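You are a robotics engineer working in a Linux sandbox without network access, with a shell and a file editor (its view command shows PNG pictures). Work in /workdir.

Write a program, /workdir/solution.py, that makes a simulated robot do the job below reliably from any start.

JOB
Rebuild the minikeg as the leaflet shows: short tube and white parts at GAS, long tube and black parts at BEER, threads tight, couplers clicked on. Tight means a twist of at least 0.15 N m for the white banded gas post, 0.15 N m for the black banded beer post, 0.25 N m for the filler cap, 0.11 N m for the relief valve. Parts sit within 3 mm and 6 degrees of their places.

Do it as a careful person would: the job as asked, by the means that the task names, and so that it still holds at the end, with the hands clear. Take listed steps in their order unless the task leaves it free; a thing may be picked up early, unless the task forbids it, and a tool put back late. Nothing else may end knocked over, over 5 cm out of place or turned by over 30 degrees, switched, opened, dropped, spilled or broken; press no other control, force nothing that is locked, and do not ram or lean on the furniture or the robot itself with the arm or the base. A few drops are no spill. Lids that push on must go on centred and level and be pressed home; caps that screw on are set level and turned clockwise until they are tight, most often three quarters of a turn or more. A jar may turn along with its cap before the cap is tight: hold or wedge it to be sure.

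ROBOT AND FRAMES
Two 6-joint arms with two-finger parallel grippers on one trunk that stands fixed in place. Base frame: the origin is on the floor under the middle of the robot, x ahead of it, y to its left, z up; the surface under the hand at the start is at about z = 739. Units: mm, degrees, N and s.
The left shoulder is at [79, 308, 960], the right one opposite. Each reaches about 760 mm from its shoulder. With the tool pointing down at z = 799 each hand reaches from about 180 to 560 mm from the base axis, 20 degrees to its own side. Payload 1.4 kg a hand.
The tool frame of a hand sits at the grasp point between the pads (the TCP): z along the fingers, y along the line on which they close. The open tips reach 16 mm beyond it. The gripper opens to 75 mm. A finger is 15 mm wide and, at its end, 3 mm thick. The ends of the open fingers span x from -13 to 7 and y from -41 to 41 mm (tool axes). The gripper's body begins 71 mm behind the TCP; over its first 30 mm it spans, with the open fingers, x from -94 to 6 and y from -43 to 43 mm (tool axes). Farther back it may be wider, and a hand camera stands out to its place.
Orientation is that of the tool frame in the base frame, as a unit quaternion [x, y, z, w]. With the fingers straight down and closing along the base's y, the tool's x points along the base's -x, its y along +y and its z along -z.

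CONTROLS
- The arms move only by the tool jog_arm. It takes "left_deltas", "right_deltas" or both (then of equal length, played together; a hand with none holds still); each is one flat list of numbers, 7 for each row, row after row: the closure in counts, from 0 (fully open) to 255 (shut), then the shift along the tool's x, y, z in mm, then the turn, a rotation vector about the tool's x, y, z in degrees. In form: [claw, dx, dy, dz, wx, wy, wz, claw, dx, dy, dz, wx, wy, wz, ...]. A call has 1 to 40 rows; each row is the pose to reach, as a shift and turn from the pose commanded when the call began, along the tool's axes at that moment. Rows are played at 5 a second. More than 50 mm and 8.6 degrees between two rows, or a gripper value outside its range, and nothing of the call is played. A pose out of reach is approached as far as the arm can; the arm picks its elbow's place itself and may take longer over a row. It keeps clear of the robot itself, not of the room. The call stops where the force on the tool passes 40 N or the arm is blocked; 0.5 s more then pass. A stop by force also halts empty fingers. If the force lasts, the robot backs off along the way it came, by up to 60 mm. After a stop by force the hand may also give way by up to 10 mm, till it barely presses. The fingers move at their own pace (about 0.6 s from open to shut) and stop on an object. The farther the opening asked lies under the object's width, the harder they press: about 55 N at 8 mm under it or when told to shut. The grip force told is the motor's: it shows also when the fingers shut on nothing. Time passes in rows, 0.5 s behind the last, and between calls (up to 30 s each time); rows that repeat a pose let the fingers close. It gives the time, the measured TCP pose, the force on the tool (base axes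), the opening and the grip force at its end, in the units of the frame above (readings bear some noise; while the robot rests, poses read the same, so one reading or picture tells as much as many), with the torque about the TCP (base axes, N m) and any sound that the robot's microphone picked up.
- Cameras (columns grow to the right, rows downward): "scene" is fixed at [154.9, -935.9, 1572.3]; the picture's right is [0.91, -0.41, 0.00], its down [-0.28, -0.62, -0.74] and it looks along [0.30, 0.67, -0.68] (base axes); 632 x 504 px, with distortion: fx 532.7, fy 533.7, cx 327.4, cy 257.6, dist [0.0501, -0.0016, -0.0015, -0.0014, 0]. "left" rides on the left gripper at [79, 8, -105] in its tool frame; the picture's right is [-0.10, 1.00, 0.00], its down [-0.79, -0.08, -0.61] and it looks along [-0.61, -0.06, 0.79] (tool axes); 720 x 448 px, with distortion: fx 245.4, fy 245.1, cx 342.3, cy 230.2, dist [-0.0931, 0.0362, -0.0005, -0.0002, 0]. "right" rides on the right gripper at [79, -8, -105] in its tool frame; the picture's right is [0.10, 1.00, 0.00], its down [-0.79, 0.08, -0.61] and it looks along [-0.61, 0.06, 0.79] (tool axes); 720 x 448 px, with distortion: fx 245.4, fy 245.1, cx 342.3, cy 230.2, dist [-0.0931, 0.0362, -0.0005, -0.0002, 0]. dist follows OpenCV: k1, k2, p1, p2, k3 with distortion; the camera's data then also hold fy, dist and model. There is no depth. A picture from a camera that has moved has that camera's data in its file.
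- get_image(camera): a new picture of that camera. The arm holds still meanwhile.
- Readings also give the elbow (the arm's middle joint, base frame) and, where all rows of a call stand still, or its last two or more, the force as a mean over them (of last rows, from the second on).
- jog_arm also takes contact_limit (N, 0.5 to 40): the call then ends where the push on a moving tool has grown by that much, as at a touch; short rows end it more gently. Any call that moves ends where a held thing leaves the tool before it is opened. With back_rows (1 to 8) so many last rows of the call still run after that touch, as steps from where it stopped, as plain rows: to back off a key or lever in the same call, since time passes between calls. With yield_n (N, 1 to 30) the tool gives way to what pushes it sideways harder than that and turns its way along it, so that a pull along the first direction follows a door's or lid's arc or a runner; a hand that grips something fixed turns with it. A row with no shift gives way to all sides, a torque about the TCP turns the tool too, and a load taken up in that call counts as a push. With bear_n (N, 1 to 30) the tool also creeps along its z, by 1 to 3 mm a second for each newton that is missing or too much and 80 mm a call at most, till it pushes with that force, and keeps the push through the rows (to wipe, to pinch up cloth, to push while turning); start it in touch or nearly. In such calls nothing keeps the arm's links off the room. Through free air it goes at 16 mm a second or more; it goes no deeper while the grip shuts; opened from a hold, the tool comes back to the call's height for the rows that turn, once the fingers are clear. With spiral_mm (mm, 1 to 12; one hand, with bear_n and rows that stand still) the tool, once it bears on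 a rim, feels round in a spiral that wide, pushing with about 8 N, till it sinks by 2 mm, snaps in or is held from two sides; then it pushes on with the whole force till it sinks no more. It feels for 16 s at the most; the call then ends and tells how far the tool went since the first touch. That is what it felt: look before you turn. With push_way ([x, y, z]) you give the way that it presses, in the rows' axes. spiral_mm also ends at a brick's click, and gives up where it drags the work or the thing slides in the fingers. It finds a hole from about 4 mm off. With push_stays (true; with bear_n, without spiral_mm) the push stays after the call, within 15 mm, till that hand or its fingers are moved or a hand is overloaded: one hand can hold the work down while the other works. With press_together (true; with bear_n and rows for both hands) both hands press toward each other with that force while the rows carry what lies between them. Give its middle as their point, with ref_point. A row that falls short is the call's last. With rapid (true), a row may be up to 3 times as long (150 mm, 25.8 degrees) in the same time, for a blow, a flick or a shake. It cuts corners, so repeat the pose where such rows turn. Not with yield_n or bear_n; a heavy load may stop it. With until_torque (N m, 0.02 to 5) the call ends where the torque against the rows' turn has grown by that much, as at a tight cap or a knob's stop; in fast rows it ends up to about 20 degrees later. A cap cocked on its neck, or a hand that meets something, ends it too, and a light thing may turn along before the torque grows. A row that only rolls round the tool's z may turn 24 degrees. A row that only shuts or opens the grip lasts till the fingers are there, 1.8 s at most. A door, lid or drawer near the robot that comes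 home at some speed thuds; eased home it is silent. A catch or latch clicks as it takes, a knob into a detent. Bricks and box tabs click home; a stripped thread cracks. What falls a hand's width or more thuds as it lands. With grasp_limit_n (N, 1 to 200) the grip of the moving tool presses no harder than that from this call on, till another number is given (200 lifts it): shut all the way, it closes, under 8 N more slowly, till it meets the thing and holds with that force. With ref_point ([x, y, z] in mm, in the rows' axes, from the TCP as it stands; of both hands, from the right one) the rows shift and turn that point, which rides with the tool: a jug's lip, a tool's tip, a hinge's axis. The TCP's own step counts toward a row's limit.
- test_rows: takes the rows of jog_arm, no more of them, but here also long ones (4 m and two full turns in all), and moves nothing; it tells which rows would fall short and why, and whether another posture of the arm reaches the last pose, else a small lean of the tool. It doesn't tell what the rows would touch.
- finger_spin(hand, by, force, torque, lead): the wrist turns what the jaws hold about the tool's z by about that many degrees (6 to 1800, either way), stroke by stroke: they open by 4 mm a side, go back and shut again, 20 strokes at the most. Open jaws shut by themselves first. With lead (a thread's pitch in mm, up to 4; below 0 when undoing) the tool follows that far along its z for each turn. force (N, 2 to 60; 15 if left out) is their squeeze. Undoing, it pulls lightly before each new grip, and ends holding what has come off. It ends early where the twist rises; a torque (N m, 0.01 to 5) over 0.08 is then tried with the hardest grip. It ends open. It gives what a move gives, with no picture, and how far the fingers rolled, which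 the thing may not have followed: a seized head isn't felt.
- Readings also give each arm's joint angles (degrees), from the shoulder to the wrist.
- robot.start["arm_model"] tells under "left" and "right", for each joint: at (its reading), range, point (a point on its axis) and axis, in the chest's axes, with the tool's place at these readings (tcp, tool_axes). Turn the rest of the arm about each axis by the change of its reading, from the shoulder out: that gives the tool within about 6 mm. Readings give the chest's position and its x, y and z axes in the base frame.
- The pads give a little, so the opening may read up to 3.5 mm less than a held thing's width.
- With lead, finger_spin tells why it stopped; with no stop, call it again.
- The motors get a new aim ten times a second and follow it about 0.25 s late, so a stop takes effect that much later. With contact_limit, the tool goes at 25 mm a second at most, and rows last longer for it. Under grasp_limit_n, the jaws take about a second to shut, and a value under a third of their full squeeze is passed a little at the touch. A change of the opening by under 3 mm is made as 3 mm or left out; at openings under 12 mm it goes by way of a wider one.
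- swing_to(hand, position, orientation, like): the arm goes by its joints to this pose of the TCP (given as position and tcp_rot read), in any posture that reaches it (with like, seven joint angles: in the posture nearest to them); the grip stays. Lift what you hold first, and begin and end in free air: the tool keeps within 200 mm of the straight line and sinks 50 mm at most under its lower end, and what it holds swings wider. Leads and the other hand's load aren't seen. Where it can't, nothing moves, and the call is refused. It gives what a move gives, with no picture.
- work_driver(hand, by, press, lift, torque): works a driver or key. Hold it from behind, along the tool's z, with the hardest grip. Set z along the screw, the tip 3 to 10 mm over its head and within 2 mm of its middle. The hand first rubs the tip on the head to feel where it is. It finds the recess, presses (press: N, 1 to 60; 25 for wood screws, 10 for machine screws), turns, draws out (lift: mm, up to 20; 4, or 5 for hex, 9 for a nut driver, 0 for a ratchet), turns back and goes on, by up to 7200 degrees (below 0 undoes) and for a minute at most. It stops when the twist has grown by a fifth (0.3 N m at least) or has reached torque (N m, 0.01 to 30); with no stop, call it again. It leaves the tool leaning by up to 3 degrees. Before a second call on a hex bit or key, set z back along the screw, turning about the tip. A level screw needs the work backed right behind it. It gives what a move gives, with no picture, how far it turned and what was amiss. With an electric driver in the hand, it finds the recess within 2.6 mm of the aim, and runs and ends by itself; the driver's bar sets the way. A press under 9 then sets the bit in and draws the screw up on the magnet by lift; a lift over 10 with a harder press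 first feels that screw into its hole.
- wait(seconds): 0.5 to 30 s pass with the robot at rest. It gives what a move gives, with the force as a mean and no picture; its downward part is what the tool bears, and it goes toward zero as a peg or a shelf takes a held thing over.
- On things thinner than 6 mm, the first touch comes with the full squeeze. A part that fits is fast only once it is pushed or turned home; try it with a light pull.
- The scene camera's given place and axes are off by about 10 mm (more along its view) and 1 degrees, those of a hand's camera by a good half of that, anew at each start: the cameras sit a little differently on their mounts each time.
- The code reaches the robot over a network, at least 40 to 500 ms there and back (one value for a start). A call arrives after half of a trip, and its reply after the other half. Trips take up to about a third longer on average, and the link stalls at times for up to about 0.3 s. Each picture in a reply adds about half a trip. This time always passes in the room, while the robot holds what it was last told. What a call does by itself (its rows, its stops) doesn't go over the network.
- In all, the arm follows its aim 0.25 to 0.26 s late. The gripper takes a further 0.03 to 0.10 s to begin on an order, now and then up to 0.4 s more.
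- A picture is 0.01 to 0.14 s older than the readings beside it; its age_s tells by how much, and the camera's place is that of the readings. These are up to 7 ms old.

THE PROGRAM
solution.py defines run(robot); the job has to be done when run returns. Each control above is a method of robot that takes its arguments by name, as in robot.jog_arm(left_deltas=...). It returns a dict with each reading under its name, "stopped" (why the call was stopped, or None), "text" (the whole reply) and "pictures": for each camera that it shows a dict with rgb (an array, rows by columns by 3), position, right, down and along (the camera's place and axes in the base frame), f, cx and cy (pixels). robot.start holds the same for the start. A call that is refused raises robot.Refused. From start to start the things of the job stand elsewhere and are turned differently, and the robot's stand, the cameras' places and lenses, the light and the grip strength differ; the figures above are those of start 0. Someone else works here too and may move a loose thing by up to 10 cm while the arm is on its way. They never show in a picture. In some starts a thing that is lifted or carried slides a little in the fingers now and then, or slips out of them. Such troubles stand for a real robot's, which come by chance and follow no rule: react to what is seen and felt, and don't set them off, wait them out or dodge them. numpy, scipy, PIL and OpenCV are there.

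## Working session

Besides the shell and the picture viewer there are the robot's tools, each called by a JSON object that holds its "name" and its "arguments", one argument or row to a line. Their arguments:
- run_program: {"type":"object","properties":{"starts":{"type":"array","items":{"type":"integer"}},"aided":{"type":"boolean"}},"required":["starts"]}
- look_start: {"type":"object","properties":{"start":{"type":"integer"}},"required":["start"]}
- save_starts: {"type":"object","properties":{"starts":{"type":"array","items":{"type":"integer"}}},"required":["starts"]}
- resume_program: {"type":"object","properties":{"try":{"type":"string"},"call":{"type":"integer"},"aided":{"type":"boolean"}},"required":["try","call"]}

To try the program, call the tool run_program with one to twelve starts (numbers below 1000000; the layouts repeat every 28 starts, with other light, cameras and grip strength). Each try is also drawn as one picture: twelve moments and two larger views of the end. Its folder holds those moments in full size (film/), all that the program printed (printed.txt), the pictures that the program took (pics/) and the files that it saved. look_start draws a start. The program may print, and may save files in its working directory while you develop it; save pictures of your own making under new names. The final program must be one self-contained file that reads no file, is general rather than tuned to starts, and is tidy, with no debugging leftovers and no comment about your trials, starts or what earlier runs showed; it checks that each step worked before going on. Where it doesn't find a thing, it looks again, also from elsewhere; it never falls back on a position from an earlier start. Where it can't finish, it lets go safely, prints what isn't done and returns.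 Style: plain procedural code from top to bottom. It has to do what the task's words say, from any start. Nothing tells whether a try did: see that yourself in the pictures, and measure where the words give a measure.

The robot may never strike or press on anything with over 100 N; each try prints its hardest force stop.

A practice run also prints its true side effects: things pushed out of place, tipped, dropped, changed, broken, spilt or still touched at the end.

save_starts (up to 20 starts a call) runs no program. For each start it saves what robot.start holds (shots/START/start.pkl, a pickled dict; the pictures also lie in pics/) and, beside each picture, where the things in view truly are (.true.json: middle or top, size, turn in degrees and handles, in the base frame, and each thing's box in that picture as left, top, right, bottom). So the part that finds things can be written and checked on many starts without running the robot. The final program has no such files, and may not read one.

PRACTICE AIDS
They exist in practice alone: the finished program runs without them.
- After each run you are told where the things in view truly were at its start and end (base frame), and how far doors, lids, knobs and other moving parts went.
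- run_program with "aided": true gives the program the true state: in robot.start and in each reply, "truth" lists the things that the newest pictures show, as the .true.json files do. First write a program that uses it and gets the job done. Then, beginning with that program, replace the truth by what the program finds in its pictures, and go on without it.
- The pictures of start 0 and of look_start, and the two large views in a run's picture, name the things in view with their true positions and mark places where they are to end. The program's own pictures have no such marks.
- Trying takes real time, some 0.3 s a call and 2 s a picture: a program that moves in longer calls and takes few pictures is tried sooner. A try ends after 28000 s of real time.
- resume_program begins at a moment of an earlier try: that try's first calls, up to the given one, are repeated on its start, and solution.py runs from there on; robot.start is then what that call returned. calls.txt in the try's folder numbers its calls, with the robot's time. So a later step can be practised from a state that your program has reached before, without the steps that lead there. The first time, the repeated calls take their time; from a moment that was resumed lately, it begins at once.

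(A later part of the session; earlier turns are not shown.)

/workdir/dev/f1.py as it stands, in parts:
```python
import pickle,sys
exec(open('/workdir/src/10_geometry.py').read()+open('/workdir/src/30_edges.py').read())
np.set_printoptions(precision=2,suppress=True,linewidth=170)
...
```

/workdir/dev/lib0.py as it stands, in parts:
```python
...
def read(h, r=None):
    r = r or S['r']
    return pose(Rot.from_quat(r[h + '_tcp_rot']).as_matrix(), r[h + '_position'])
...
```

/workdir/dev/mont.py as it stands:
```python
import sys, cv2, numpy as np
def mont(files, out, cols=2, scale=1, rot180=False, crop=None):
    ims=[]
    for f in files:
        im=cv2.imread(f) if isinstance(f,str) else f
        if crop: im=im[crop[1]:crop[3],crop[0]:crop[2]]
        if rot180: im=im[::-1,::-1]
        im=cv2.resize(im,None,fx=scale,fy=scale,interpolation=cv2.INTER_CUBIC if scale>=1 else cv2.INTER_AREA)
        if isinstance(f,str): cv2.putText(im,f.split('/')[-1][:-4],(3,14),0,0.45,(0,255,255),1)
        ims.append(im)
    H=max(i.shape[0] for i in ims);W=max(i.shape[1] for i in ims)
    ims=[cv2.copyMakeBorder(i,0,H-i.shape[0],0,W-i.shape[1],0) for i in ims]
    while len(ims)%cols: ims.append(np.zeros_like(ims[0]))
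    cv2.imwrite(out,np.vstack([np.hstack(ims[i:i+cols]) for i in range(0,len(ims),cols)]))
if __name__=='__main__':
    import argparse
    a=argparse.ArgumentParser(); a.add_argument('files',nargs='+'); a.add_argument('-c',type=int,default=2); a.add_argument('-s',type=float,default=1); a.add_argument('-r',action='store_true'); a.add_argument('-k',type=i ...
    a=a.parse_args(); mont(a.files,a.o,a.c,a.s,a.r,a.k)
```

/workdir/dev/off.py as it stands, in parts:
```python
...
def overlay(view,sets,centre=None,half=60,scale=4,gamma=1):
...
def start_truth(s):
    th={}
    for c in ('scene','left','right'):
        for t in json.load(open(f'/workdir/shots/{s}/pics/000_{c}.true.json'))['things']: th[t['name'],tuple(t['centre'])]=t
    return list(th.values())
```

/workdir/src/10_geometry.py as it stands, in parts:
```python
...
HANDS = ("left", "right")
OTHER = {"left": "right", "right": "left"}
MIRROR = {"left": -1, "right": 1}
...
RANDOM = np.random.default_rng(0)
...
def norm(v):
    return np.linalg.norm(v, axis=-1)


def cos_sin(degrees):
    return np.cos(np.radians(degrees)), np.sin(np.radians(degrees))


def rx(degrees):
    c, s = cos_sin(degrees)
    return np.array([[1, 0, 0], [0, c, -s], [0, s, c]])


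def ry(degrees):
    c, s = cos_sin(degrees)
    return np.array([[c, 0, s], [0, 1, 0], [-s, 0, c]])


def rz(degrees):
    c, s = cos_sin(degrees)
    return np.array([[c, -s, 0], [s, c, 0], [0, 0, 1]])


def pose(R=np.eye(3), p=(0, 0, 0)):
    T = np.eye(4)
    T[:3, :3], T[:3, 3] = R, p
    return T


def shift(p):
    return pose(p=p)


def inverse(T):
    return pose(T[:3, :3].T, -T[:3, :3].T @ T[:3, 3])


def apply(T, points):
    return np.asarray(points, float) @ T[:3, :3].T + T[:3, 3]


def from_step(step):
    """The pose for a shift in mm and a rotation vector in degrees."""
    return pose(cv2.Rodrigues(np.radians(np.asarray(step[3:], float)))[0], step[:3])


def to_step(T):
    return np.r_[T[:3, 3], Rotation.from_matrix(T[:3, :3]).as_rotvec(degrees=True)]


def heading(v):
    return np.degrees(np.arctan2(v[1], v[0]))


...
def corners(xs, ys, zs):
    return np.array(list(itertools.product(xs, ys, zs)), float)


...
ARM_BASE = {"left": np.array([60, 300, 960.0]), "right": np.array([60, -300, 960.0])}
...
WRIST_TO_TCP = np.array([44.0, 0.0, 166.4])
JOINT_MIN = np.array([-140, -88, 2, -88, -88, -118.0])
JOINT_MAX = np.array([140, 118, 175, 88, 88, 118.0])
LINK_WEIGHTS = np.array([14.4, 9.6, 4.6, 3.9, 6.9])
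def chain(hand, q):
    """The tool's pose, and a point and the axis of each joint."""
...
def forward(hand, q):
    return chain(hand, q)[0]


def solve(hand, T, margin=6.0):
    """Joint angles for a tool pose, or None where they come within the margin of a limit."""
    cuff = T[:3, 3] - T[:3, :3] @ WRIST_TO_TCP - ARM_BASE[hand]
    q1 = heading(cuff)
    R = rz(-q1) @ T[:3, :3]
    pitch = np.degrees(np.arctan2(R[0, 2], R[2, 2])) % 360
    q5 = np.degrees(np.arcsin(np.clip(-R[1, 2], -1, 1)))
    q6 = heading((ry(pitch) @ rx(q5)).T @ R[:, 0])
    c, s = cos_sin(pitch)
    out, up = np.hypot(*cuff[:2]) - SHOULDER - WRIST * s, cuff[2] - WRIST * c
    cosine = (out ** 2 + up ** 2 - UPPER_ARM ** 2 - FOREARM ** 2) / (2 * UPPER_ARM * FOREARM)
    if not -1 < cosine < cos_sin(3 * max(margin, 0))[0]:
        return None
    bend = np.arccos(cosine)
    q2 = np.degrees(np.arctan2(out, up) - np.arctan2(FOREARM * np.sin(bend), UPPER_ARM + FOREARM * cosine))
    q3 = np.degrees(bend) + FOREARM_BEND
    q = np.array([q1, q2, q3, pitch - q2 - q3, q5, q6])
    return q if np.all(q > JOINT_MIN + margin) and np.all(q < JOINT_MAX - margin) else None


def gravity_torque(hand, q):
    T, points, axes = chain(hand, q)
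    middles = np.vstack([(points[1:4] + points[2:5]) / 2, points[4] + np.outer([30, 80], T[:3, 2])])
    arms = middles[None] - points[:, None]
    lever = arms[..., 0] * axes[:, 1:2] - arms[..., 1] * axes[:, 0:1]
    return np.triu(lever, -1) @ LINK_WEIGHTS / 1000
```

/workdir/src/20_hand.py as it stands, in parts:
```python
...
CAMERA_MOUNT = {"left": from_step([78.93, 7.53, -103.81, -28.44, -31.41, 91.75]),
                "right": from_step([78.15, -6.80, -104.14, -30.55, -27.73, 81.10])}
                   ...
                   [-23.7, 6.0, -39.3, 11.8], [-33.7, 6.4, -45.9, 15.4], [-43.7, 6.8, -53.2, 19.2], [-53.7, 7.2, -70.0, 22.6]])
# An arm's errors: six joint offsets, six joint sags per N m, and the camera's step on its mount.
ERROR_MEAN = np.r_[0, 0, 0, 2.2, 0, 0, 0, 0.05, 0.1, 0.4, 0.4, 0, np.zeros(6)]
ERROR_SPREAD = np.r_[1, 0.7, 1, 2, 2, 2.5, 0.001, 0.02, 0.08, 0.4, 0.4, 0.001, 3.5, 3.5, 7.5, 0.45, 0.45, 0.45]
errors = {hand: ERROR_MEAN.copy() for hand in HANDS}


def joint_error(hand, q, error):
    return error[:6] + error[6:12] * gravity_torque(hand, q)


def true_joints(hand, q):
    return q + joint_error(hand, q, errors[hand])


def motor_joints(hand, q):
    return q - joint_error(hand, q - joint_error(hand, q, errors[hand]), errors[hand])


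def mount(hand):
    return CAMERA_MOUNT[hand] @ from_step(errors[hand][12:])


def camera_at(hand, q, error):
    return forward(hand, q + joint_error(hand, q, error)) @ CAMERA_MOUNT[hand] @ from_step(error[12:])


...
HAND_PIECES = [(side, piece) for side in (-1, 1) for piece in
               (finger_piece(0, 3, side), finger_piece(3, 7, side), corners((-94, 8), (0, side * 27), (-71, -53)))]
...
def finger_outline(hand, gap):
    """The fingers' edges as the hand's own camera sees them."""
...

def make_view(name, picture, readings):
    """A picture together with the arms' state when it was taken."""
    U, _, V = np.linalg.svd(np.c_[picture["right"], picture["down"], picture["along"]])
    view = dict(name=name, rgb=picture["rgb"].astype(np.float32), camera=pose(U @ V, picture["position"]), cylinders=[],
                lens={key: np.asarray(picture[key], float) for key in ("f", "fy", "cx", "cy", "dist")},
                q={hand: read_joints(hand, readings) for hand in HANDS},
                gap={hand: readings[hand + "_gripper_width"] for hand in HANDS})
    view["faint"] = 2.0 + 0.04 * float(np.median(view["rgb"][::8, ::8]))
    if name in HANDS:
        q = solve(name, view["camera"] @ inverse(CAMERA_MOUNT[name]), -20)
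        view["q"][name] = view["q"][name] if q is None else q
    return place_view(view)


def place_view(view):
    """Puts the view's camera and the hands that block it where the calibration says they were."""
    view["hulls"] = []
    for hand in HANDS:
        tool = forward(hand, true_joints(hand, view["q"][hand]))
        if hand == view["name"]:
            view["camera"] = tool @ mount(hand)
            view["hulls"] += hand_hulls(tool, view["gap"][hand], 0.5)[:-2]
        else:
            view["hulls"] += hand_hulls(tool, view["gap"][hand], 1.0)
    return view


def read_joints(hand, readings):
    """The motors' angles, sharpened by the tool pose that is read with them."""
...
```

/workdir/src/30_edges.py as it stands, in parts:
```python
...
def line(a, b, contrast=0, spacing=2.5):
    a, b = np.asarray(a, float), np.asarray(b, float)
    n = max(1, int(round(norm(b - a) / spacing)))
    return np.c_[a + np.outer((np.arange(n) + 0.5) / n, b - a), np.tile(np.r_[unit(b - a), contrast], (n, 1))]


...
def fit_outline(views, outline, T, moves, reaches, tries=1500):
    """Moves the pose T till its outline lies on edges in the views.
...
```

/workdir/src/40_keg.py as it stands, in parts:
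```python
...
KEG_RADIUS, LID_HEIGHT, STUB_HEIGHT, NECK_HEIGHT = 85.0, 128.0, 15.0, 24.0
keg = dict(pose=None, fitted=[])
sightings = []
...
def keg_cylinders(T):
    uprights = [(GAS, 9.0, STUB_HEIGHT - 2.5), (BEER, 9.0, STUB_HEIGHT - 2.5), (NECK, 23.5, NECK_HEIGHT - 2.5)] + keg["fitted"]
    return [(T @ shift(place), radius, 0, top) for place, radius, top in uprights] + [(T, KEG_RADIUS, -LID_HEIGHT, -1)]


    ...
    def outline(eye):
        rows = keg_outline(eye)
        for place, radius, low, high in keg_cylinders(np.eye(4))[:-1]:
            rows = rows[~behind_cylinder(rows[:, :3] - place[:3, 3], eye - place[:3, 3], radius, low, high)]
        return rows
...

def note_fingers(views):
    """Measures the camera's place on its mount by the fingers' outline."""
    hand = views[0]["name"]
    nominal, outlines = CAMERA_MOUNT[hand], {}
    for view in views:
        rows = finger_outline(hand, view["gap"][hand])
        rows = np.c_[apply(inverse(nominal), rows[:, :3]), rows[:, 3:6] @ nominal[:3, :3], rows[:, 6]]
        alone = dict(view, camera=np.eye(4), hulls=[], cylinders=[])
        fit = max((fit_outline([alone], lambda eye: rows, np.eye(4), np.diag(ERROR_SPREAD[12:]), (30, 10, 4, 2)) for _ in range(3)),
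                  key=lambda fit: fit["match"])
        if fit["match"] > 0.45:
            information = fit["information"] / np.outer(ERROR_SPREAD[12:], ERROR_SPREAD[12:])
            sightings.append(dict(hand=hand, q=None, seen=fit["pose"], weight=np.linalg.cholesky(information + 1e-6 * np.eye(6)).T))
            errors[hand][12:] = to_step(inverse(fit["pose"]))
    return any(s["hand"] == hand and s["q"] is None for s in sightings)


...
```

```bash
cd /workdir; python3 - <<'E'
import re
s=open('src/20_hand.py').read()
s=s.replace('''# An arm's errors: six joint offsets, six joint sags per N m, and the camera's step on its mount.
ERROR_MEAN = np.r_[0, 0, 0, 2.2, 0, 0, 0, 0.05, 0.1, 0.4, 0.4, 0, np.zeros(6)]
ERROR_SPREAD = np.r_[1, 0.7, 1, 2, 2, 2.5, 0.001, 0.02, 0.08, 0.4, 0.4, 0.001, 3.5, 3.5, 7.5, 0.45, 0.45, 0.45]
errors = {hand: ERROR_MEAN.copy() for hand in HANDS}


def joint_error(hand, q, error):
    return error[:6] + error[6:12] * gravity_torque(hand, q)


def true_joints(hand, q):
    return q + joint_error(hand, q, errors[hand])


def motor_joints(hand, q):
    return q - joint_error(hand, q - joint_error(hand, q, errors[hand]), errors[hand])


def mount(hand):
    return CAMERA_MOUNT[hand] @ from_step(errors[hand][12:])


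def camera_at(hand, q, error):
    return forward(hand, q + joint_error(hand, q, error)) @ CAMERA_MOUNT[hand] @ from_step(error[12:])
''','''# An arm's errors, six numbers each: joint offsets, joint sag per N m, the step of its foot, the step of its camera.
ERROR_MEAN = np.array([[0, 0, 0, 2.2, 0, 0], [0, 0.04, 0.1, 0.3, 0.3, 0], [0] * 6, [0] * 6])
ERROR_SPREAD = np.array([[1, 1, 1, 2, 2, 2.5], [0.001, 0.02, 0.08, 0.3, 0.3, 0.001], [3, 3, 3, 0.5, 1, 0.01],
                         [3.5, 3.5, 7.5, 0.45, 0.45, 0.45]])
errors = {hand: ERROR_MEAN.copy() for hand in HANDS}


def tool_at(hand, q, error=None):
    """Where the tool truly is when the motors read q."""
    offset, sag, foot, _ = errors[hand] if error is None else error
    return shift(ARM_BASE[hand]) @ from_step(foot) @ shift(-ARM_BASE[hand]) @ forward(hand, q + offset + sag * gravity_torque(hand, q))


def joints_for(hand, T, margin=6.0):
    """What the motors read when the tool truly is at T, or None if that is out of reach."""
    offset, sag, foot, _ = errors[hand]
    q = solve(hand, shift(ARM_BASE[hand]) @ inverse(from_step(foot)) @ shift(-ARM_BASE[hand]) @ T)
    if q is None or not within_limits(q, margin - 8):
        return None
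    q = q - offset - sag * gravity_torque(hand, q - offset)
    return q if within_limits(q, margin) else None


def mount(hand, error=None):
    return CAMERA_MOUNT[hand] @ from_step((errors[hand] if error is None else error)[3])
''')
s=s.replace('''def make_view(name, picture, readings):
    """A picture together with the arms' state when it was taken."""''','''def make_view(name, picture, joints, gaps):
    """A picture together with the arms' state when it was taken."""''')
s=s.replace('''for key in ("f", "fy", "cx", "cy", "dist")},
                q={hand: read_joints(hand, readings) for hand in HANDS},
                gap={hand: readings[hand + "_gripper_width"] for hand in HANDS})''','''for key in ("f", "fy", "cx", "cy", "dist")}, q=joints, gap=gaps)''')
s=s.replace('''    if name in HANDS:
        q = solve(name, view["camera"] @ inverse(CAMERA_MOUNT[name]), -20)
        view["q"][name] = view["q"][name] if q is None else q
''','')
s=s.replace('forward(hand, true_joints(hand, view["q"][hand]))','tool_at(hand, view["q"][hand])')
open('src/20_hand.py','w').write(s)
s=open('src/10_geometry.py').read()
s=s.replace('''def solve(hand, T, margin=6.0):
    """Joint angles for a tool pose, or None where they come within the margin of a limit."""''','''def within_limits(q, margin):
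    return np.all(q > JOINT_MIN + margin) and np.all(q < JOINT_MAX - margin)


def solve(hand, T):
    """Joint angles for a tool pose, or None if the arm is too short."""''')
s=s.replace("if not -1 < cosine < cos_sin(3 * max(margin, 0))[0]:","if abs(cosine) >= 1:")
s=s.replace('''    q = np.array([q1, q2, q3, pitch - q2 - q3, q5, q6])
    return q if np.all(q > JOINT_MIN + margin) and np.all(q < JOINT_MAX - margin) else None''','''    return np.array([q1, q2, q3, pitch - q2 - q3, q5, q6])''')
s=s.replace("JOINT_MIN = np.array([-140, -88, 2, -88, -88, -118.0])","JOINT_MIN = np.array([-120, -45, 26, -88, -80, -118.0])").replace("JOINT_MAX = np.array([140, 118, 175, 88, 88, 118.0])","JOINT_MAX = np.array([120, 118, 172, 88, 80, 118.0])")
open('src/10_geometry.py','w').write(s)
s=open('src/40_keg.py').read()
s=s[:s.index('def note_fingers')]+'''def note_fingers(view):
    """Measures the camera's place on its mount by the fingers' outline."""
    hand = view["name"]
    nominal, spread = CAMERA_MOUNT[hand], ERROR_SPREAD[3]
    rows = finger_outline(hand, view["gap"][hand])
    rows = np.c_[apply(inverse(nominal), rows[:, :3]), rows[:, 3:6] @ nominal[:3, :3], rows[:, 6]]
    alone = dict(view, camera=np.eye(4), hulls=[], cylinders=[])
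    fits = [fit_outline([alone], lambda eye: rows, np.eye(4), np.diag(spread), (30, 10, 4, 2)) for _ in range(3)]
    fit = max(fits, key=lambda fit: fit["match"])
    if fit["match"] > 0.5:
        information = fit["information"] / np.outer(spread, spread) / 4
        sightings.append(dict(hand=hand, q=None, seen=fit["pose"], weight=np.linalg.cholesky(information + 1e-6 * np.eye(6)).T))


def calibrate():
    """Finds both arms' errors and the keg's place from all sightings so far."""
    def miss(sighting, values):
        hand, error, place = sighting["hand"], values[:24].reshape(4, 6), values[24:]
        if sighting["q"] is None:
            expected = inverse(from_step(error[3]))
        else:
            expected = inverse(tool_at(hand, sighting["q"], error) @ mount(hand, error)) @ pose(rz(place[3]), place[:3])
        return sighting["weight"] @ to_step(inverse(sighting["seen"]) @ expected)

    x = np.r_[errors["left"].ravel(), errors["right"].ravel(), keg["pose"][:3, 3], heading(keg["pose"][:3, 0])]
    prior = np.r_[np.tile(ERROR_SPREAD.ravel(), 2), np.full(4, 1e3)] ** -2.0
    for turn in range(5):
        H, slope = np.diag(prior), prior * (x - np.r_[np.tile(ERROR_MEAN.ravel(), 2), x[48:]])
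        for sighting in sightings:
            used = np.r_[24 * HANDS.index(sighting["hand"]) + np.arange(24), 48:52]
            r = miss(sighting, x[used])
            if "J" not in sighting or norm(x[used] - sighting["at"]) > 3:
                sighting["at"] = x[used]
                sighting["J"] = np.array([miss(sighting, x[used] + d) - r for d in 1e-3 * np.eye(28)]).T * 1e3
            trust = 1 / (1 + r @ r / 20) if turn else 1.0
            H[np.ix_(used, used)] += trust * sighting["J"].T @ sighting["J"]
            slope[used] += trust * sighting["J"].T @ r
        x = x - np.linalg.solve(H, slope)
    errors["left"], errors["right"] = x[:48].reshape(2, 4, 6)
    keg["pose"] = pose(rz(x[51]), x[48:51])

'''
open('src/40_keg.py','w').write(s)
E
cat > src/50_motion.py <<'E'

# ---------------------------------------------------------------- keeping clear of things

class Trouble(Exception):
    """A step didn't go as planned."""


robot_link = dict(robot=None, readings=None)
arms = {hand: dict(q=None, play=np.zeros(6), aim=None, sure=True, claw=0, held=None) for hand in HANDS}
# Things to keep clear of, by name: a pose and half sizes, (radius, height) of a cylinder or (x, y, z) of a box.
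obstacles = {"platform": (shift((-60, 0, 862)), (190, 430, 33)), "trunk": (shift((-60, 0, 1200)), (110, 400)),
             "bench": (shift((500, 0, 650)), (900, 1500, 100))}


def surface_points(piece, spacing):
    hull = ConvexHull(piece)
    weights = np.array([(a, b, 24 - a - b) for a in range(25) for b in range(25 - a)]) / 24
    points = np.vstack([piece[hull.vertices]] + [weights @ piece[face] for face in hull.simplices])
    first = np.unique(np.floor(points / spacing), axis=0, return_index=True)[1]
    return np.vstack([piece[hull.vertices], points[first]])


HAND_POINTS = np.vstack([np.c_[points, np.full(len(points), side)] for side, piece in HAND_PIECES
                         for points in [surface_points(piece, 6 if piece[:, 2].max() > 0 else 16)]])


def tool(hand):
    return tool_at(hand, arms[hand]["q"] + arms[hand]["play"])


def gap(hand):
    return robot_link["readings"][hand + "_gripper_width"]


def bench_z():
    return keg["pose"][2, 3] - LID_HEIGHT


def arm_balls(hand, q):
    """Rows of middle and radius that cover an arm as far as its wrist."""
    _, points, axes = chain(hand, q)
    middles = np.vstack([np.linspace(points[1], points[2], 7)[1:], np.linspace(points[2], points[3], 7), points[4], points[4] - 55 * axes[4]])
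    return np.c_[middles, np.r_[np.full(6, 45), np.full(7, 58), 42, 42]]


def hand_points(T, opening):
    return apply(T, HAND_POINTS[:, :3] + np.outer(HAND_POINTS[:, 3], Y * opening / 2))


def distance_to(obstacle, points):
    T, half = obstacle
    local = np.abs((points - T[:3, 3]) @ T[:3, :3])
    excess = (local if len(half) == 3 else np.c_[np.hypot(local[:, 0], local[:, 1]), local[:, 2]]) - half
    return norm(np.maximum(excess, 0)) + np.minimum(excess.max(1), 0)


def surroundings(hand, ignore=(), other_arm=True):
    """All that the hand has to keep clear of."""
    things = [obstacle for name, obstacle in obstacles.items() if name not in ignore]
    things += [(shift(ARM_BASE[side] - 20 * Z), (55, 55)) for side in HANDS if side != hand]
    if keg["pose"] is not None:
        things += [(T @ shift(Z * (low + high + 3) / 2), (radius, (high + 3 - low) / 2)) for T, radius, low, high in keg_cylinders(keg["pose"])]
    return things + arm_shapes(OTHER[hand], arms[OTHER[hand]]["q"]) if other_arm else things


def arm_shapes(hand, q):
    T, held = tool_at(hand, q), arms[hand]["held"]
    shapes = [(shift(ball[:3]), (ball[3], ball[3])) for ball in arm_balls(hand, q)]
    for side, piece in HAND_PIECES:
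        shapes.append((T @ shift((piece.max(0) + piece.min(0) + Y * side * gap(hand)) / 2), np.ptp(piece, axis=0) / 2))
    return shapes + ([bounds(held["kind"], T @ held["grip"])] if held else [])


def clearance(hand, q, things, opening, load=None):
    """The least distance of the arm, the hand and a load's balls from the things."""
    T, arm = tool_at(hand, q), arm_balls(hand, q)
    groups = [np.c_[hand_points(T, opening), np.zeros(len(HAND_POINTS))], arm[3:]]
    if load is not None:
        groups.append(np.c_[apply(T, load[:, :3]), load[:, 3]])
    own = np.vstack([arm[:5], np.r_[ARM_BASE[hand] - 20 * Z, 65]])
    least = min(60.0, (norm(groups[0][::4, None, :3] - own[:, :3]) - own[:, 3]).min())
    middles, sizes = np.array([T[:3, 3] for T, _ in things]), np.array([sum(h * h for h in half) ** 0.5 for _, half in things])
    for balls in groups:
        middle = balls[:, :3].mean(0)
        far = norm(middles - middle) - sizes - (norm(balls[:, :3] - middle) + balls[:, 3]).max()
        for k in np.argsort(far):
            if far[k] < least:
                least = min(least, (distance_to(things[k], balls[:, :3]) - balls[:, 3]).min())
    return least


def plan_way(hand, goal):
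    """Corner points in joint space of a free way to the goal."""
    start, held = arms[hand]["q"], arms[hand]["held"]
    things, load = surroundings(hand), balls_of(held["kind"], held["grip"]) if held else None
    ends = [(forward(hand, q)[:3, 3], clearance(hand, q, things, gap(hand), load) - 2) for q in (start, goal)]

    def free(q):
        place = forward(hand, q)[:3, 3]
        needed = min([25.0] + [room + 0.15 * norm(place - end) for end, room in ends])
        return clearance(hand, q, things, gap(hand), load) > needed

    def length(way):
        return np.abs(np.diff(way, axis=0)) @ [8, 8, 6, 4, 3, 2]

    for boldness in np.r_[0, np.linspace(0.1, 1.5, 400)]:
        way = [start, goal]
        for share in sorted(RANDOM.beta(0.5, 0.5, 2), reverse=True) if boldness else ():
            lift = RANDOM.uniform(0, 30) * np.array([0, -1, 0, 0.7, 0, 0]) + RANDOM.uniform(0, 30) * np.array([0, 0, -1, 0.7, 0, 0])
            via = start + share * (goal - start) + boldness * (lift + boldness * RANDOM.normal(0, [8, 6, 12, 15, 15, 15]))
            way.insert(1, np.clip(via, JOINT_MIN + 5, JOINT_MAX - 5))
        steps = [q for a, b, size in zip(way, way[1:], length(way)) for q in np.linspace(a, b, int(size / 30) + 2)[1:]]
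        if all(free(steps[k]) for k in RANDOM.permutation(len(steps))):
            return way
    raise Trouble("no free way for the %s arm" % hand)


# ---------------------------------------------------------------- moving

# How far each joint trails its aim through friction, and how far the link trails the motor, in degrees.
FRICTION = np.array([0.22, 0.65, 0.6, 0.48, 0.42, 0.35])
PLAY = np.array([0.14, 0.06, 0.0, 0.0, 0.06, 0.04])


def take_readings(readings):
    robot_link["readings"] = readings
    for hand, arm in arms.items():
        q = read_joints(hand, readings)
        if arm["q"] is None:
            arm["aim"] = q
        else:
            arm["play"] = np.clip(arm["play"] - 0.5 * (q - arm["q"]), -PLAY, PLAY)
        arm["q"] = q
    return readings


def call(control, **arguments):
    robot = robot_link["robot"]
    try:
        return take_readings(getattr(robot, control)(**arguments))
    except robot.Refused as refusal:
        raise Trouble("refused: %s" % refusal)


def look(name):
    picture = robot_link["robot"].get_image(camera=name)["pictures"][name]
    view = make_view(name, picture, {hand: arms[hand]["q"] + arms[hand]["play"] for hand in HANDS}, {hand: gap(hand) for hand in HANDS})
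    view["cylinders"] = [] if keg["pose"] is None else keg_cylinders(keg["pose"])
    return view


def lose_aim(hand):
    """The robot has changed the arm's aim by itself; it lies near where the arm is."""
    arms[hand].update(aim=arms[hand]["q"], sure=False)


def send(hand, aims, **options):
    """Plays joint aims as rows, with more rows put between those that lie too far apart."""
    arm = arms[hand]
    rows, last = [], arm["aim"]
    limits = np.array([48, 8.3]) * (3 if options.get("rapid") else 1)
    for aim in aims:
        step = to_step(inverse(forward(hand, last)) @ forward(hand, aim))
        rows += list(np.linspace(last, aim, int(max(norm(step.reshape(2, 3)) / limits)) + 2)[1:])
        last = aim
    for first in range(0, len(rows), 40):
        back = inverse(forward(hand, arm["aim"]))
        deltas = np.ravel([np.r_[arm["claw"], to_step(back @ forward(hand, q))] for q in rows[first:first + 40]])
        reply = call("jog_arm", **{hand + "_deltas": deltas.tolist()}, **options)
        arm["aim"] = rows[first:first + 40][-1]
        if reply["stopped"] or "bear_n" in options:
            lose_aim(hand)
            break
    return reply


def follow(hand, path, free=True, **options):
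    """Leads the joints along a path, aiming ahead of each by its friction."""
    arm = arms[hand]
    lead, aims = arm["aim"] - arm["q"], []
    for before, q in zip([arm["q"]] + list(path), path):
        pace = np.tanh(np.abs(q - before) / 0.12)
        lead = (1 - pace) * 0.7 * lead + pace * np.sign(q - before) * FRICTION
        aims.append(q + lead)
    reply = send(hand, aims + aims[-1:], **options)
    if free and not reply["stopped"]:
        surprise = arm["q"] + lead - arm["aim"]
        arm["aim"] = arm["aim"] + surprise - np.clip((0.8 if arm["sure"] else 0.3) * surprise, -1.5 * FRICTION, 1.5 * FRICTION)
        arm["sure"] = True
    return reply


def eased(count):
    """Shares of a way, in steps of at most 1 / count, that begin and end slowly."""
    n = int(np.ceil(count + 1.5))
    steps = np.minimum(1, np.minimum(np.arange(1, n + 1) / 2, np.arange(n, 0, -1) / 3))
    return np.cumsum(steps) / steps.sum()


def travel(hand, goal):
    """Takes the arm through free air to these joint angles."""
    for _ in range(3):
        way = plan_way(hand, goal)
        fine = np.vstack([np.linspace(a, b, 12) for a, b in zip(way, way[1:])])
        poses = [forward(hand, q) for q in fine]
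        steps = np.array([norm(to_step(inverse(a) @ b).reshape(2, 3)) for a, b in zip(poses, poses[1:])])
        rows = np.r_[0, np.cumsum((steps / ([40, 12] if arms[hand]["held"] else [55, 18])).max(1))]
        path = np.array([np.interp(eased(rows[-1]) * rows[-1], rows, joint) for joint in fine.T]).T
        reply = follow(hand, path, rapid=True)
        if reply["stopped"]:
            raise Trouble("stopped on the way: %s" % reply["stopped"])
        if np.abs(arms[hand]["q"] - goal).max() < 4:
            return
    raise Trouble("the %s arm doesn't get there" % hand)


def straight(hand, A, B, speed=60.0, margin=2.0):
    """Joint angles row by row along the straight way between two tool poses, or None."""
    step = to_step(inverse(A) @ B)
    path = [joints_for(hand, A @ from_step(step * share), margin) for share in eased(max(norm(step[:3]) * 5 / speed, norm(step[3:]) / 7))]
    return None if any(q is None for q in path) else path


def glide(hand, T, speed=60.0, **options):
    """Moves the tool straight to T."""
    path = straight(hand, tool(hand), T, speed)
    if path is None:
        raise Trouble("out of reach for the %s arm" % hand)
    play = np.clip(arms[hand]["play"] - 0.5 * (path[-1] - arms[hand]["q"]), -PLAY, PLAY)
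    return follow(hand, [q - play for q in path], **options)


def settle(hand, point, target, tolerance=0.5, tries=8):
    """Nudges shoulder and wrist till a point that rides with the tool is over the target."""
    arm, used = arms[hand], [1, 3, 4]
    for attempt in range(tries + 1):
        here = apply(tool(hand), point)
        miss = target - here
        if attempt == tries or norm(miss * [1, 1, 0.3]) < tolerance * (1 + 0.1 * attempt):
            return norm(miss[:2])
        _, points, axes = chain(hand, arm["q"])
        J = np.radians(np.cross(axes, here - points)).T[:, used] * [[1], [1], [0.3]]
        change = np.zeros(6)
        change[used] = np.linalg.solve(J.T @ J + np.diag([1.5, 0.2, 0.2]), J.T @ (miss * [1, 1, 0.3]))
        lead = arm["aim"] - arm["q"]
        ahead = np.sign(change) * np.maximum(np.sign(change) * lead, 0.55 * FRICTION)
        aim = arm["q"] + np.where(np.abs(change) > 0.06, ahead + 0.8 * change, 0.7 * lead)
        send(hand, [aim, aim])


def set_jaws(hand, opening, **options):
    arms[hand]["claw"] = float(np.clip(255 * (1 - opening / 75), 0, 255))
    return send(hand, [arms[hand]["aim"]], **options)


def aimed(yaw, tilt=0.0, lean=0.0):
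    """A tool attitude: straight down with the camera looking toward yaw, then fingers swung that way by tilt and aside by lean."""
    return rz(yaw) @ ry(180 - tilt) @ rx(lean)


def park(hand):
    goal = solve(hand, pose(aimed(-50 * MIRROR[hand], 10), (230, -470 * MIRROR[hand], 1000)))
    if np.abs(arms[hand]["q"] - goal).max() > 4:
        travel(hand, goal)

E
cat > dev/p1.py <<'E'
exec(open('/workdir/dev/off.py').read())
print(len(HAND_POINTS))
def boxpts(T,half):
    C=corners(*[(-h,h) for h in half]); return apply(T,np.vstack([line(a,b,0,6)[:,:3] for a,b in itertools.combinations(C,2) if (a==b).sum()==2]))
ims=[]
for s in (7,8,0,10):
    st=pickle.load(open(f'shots/{s}/start.pkl','rb')); v=make_view('scene',st['pictures']['scene'],{h:read_joints(h,st) for h in HANDS},{h:75 for h in HANDS})
    sets=[boxpts(*obstacles['platform']),np.vstack([arm_balls(h,v['q'][h])[:,:3] for h in HANDS])]
    for t in start_truth(s):
        if t['name']=='leaflet': sets.append(boxpts(pose(rz(t['yaw']),t['centre']),np.array(t['size'])/2))
    ims.append(overlay(v,sets,None,0,2))
mont(ims,'tmp/a.png',2,.5)
E
python3 dev/p1.py
```

```text
694
```

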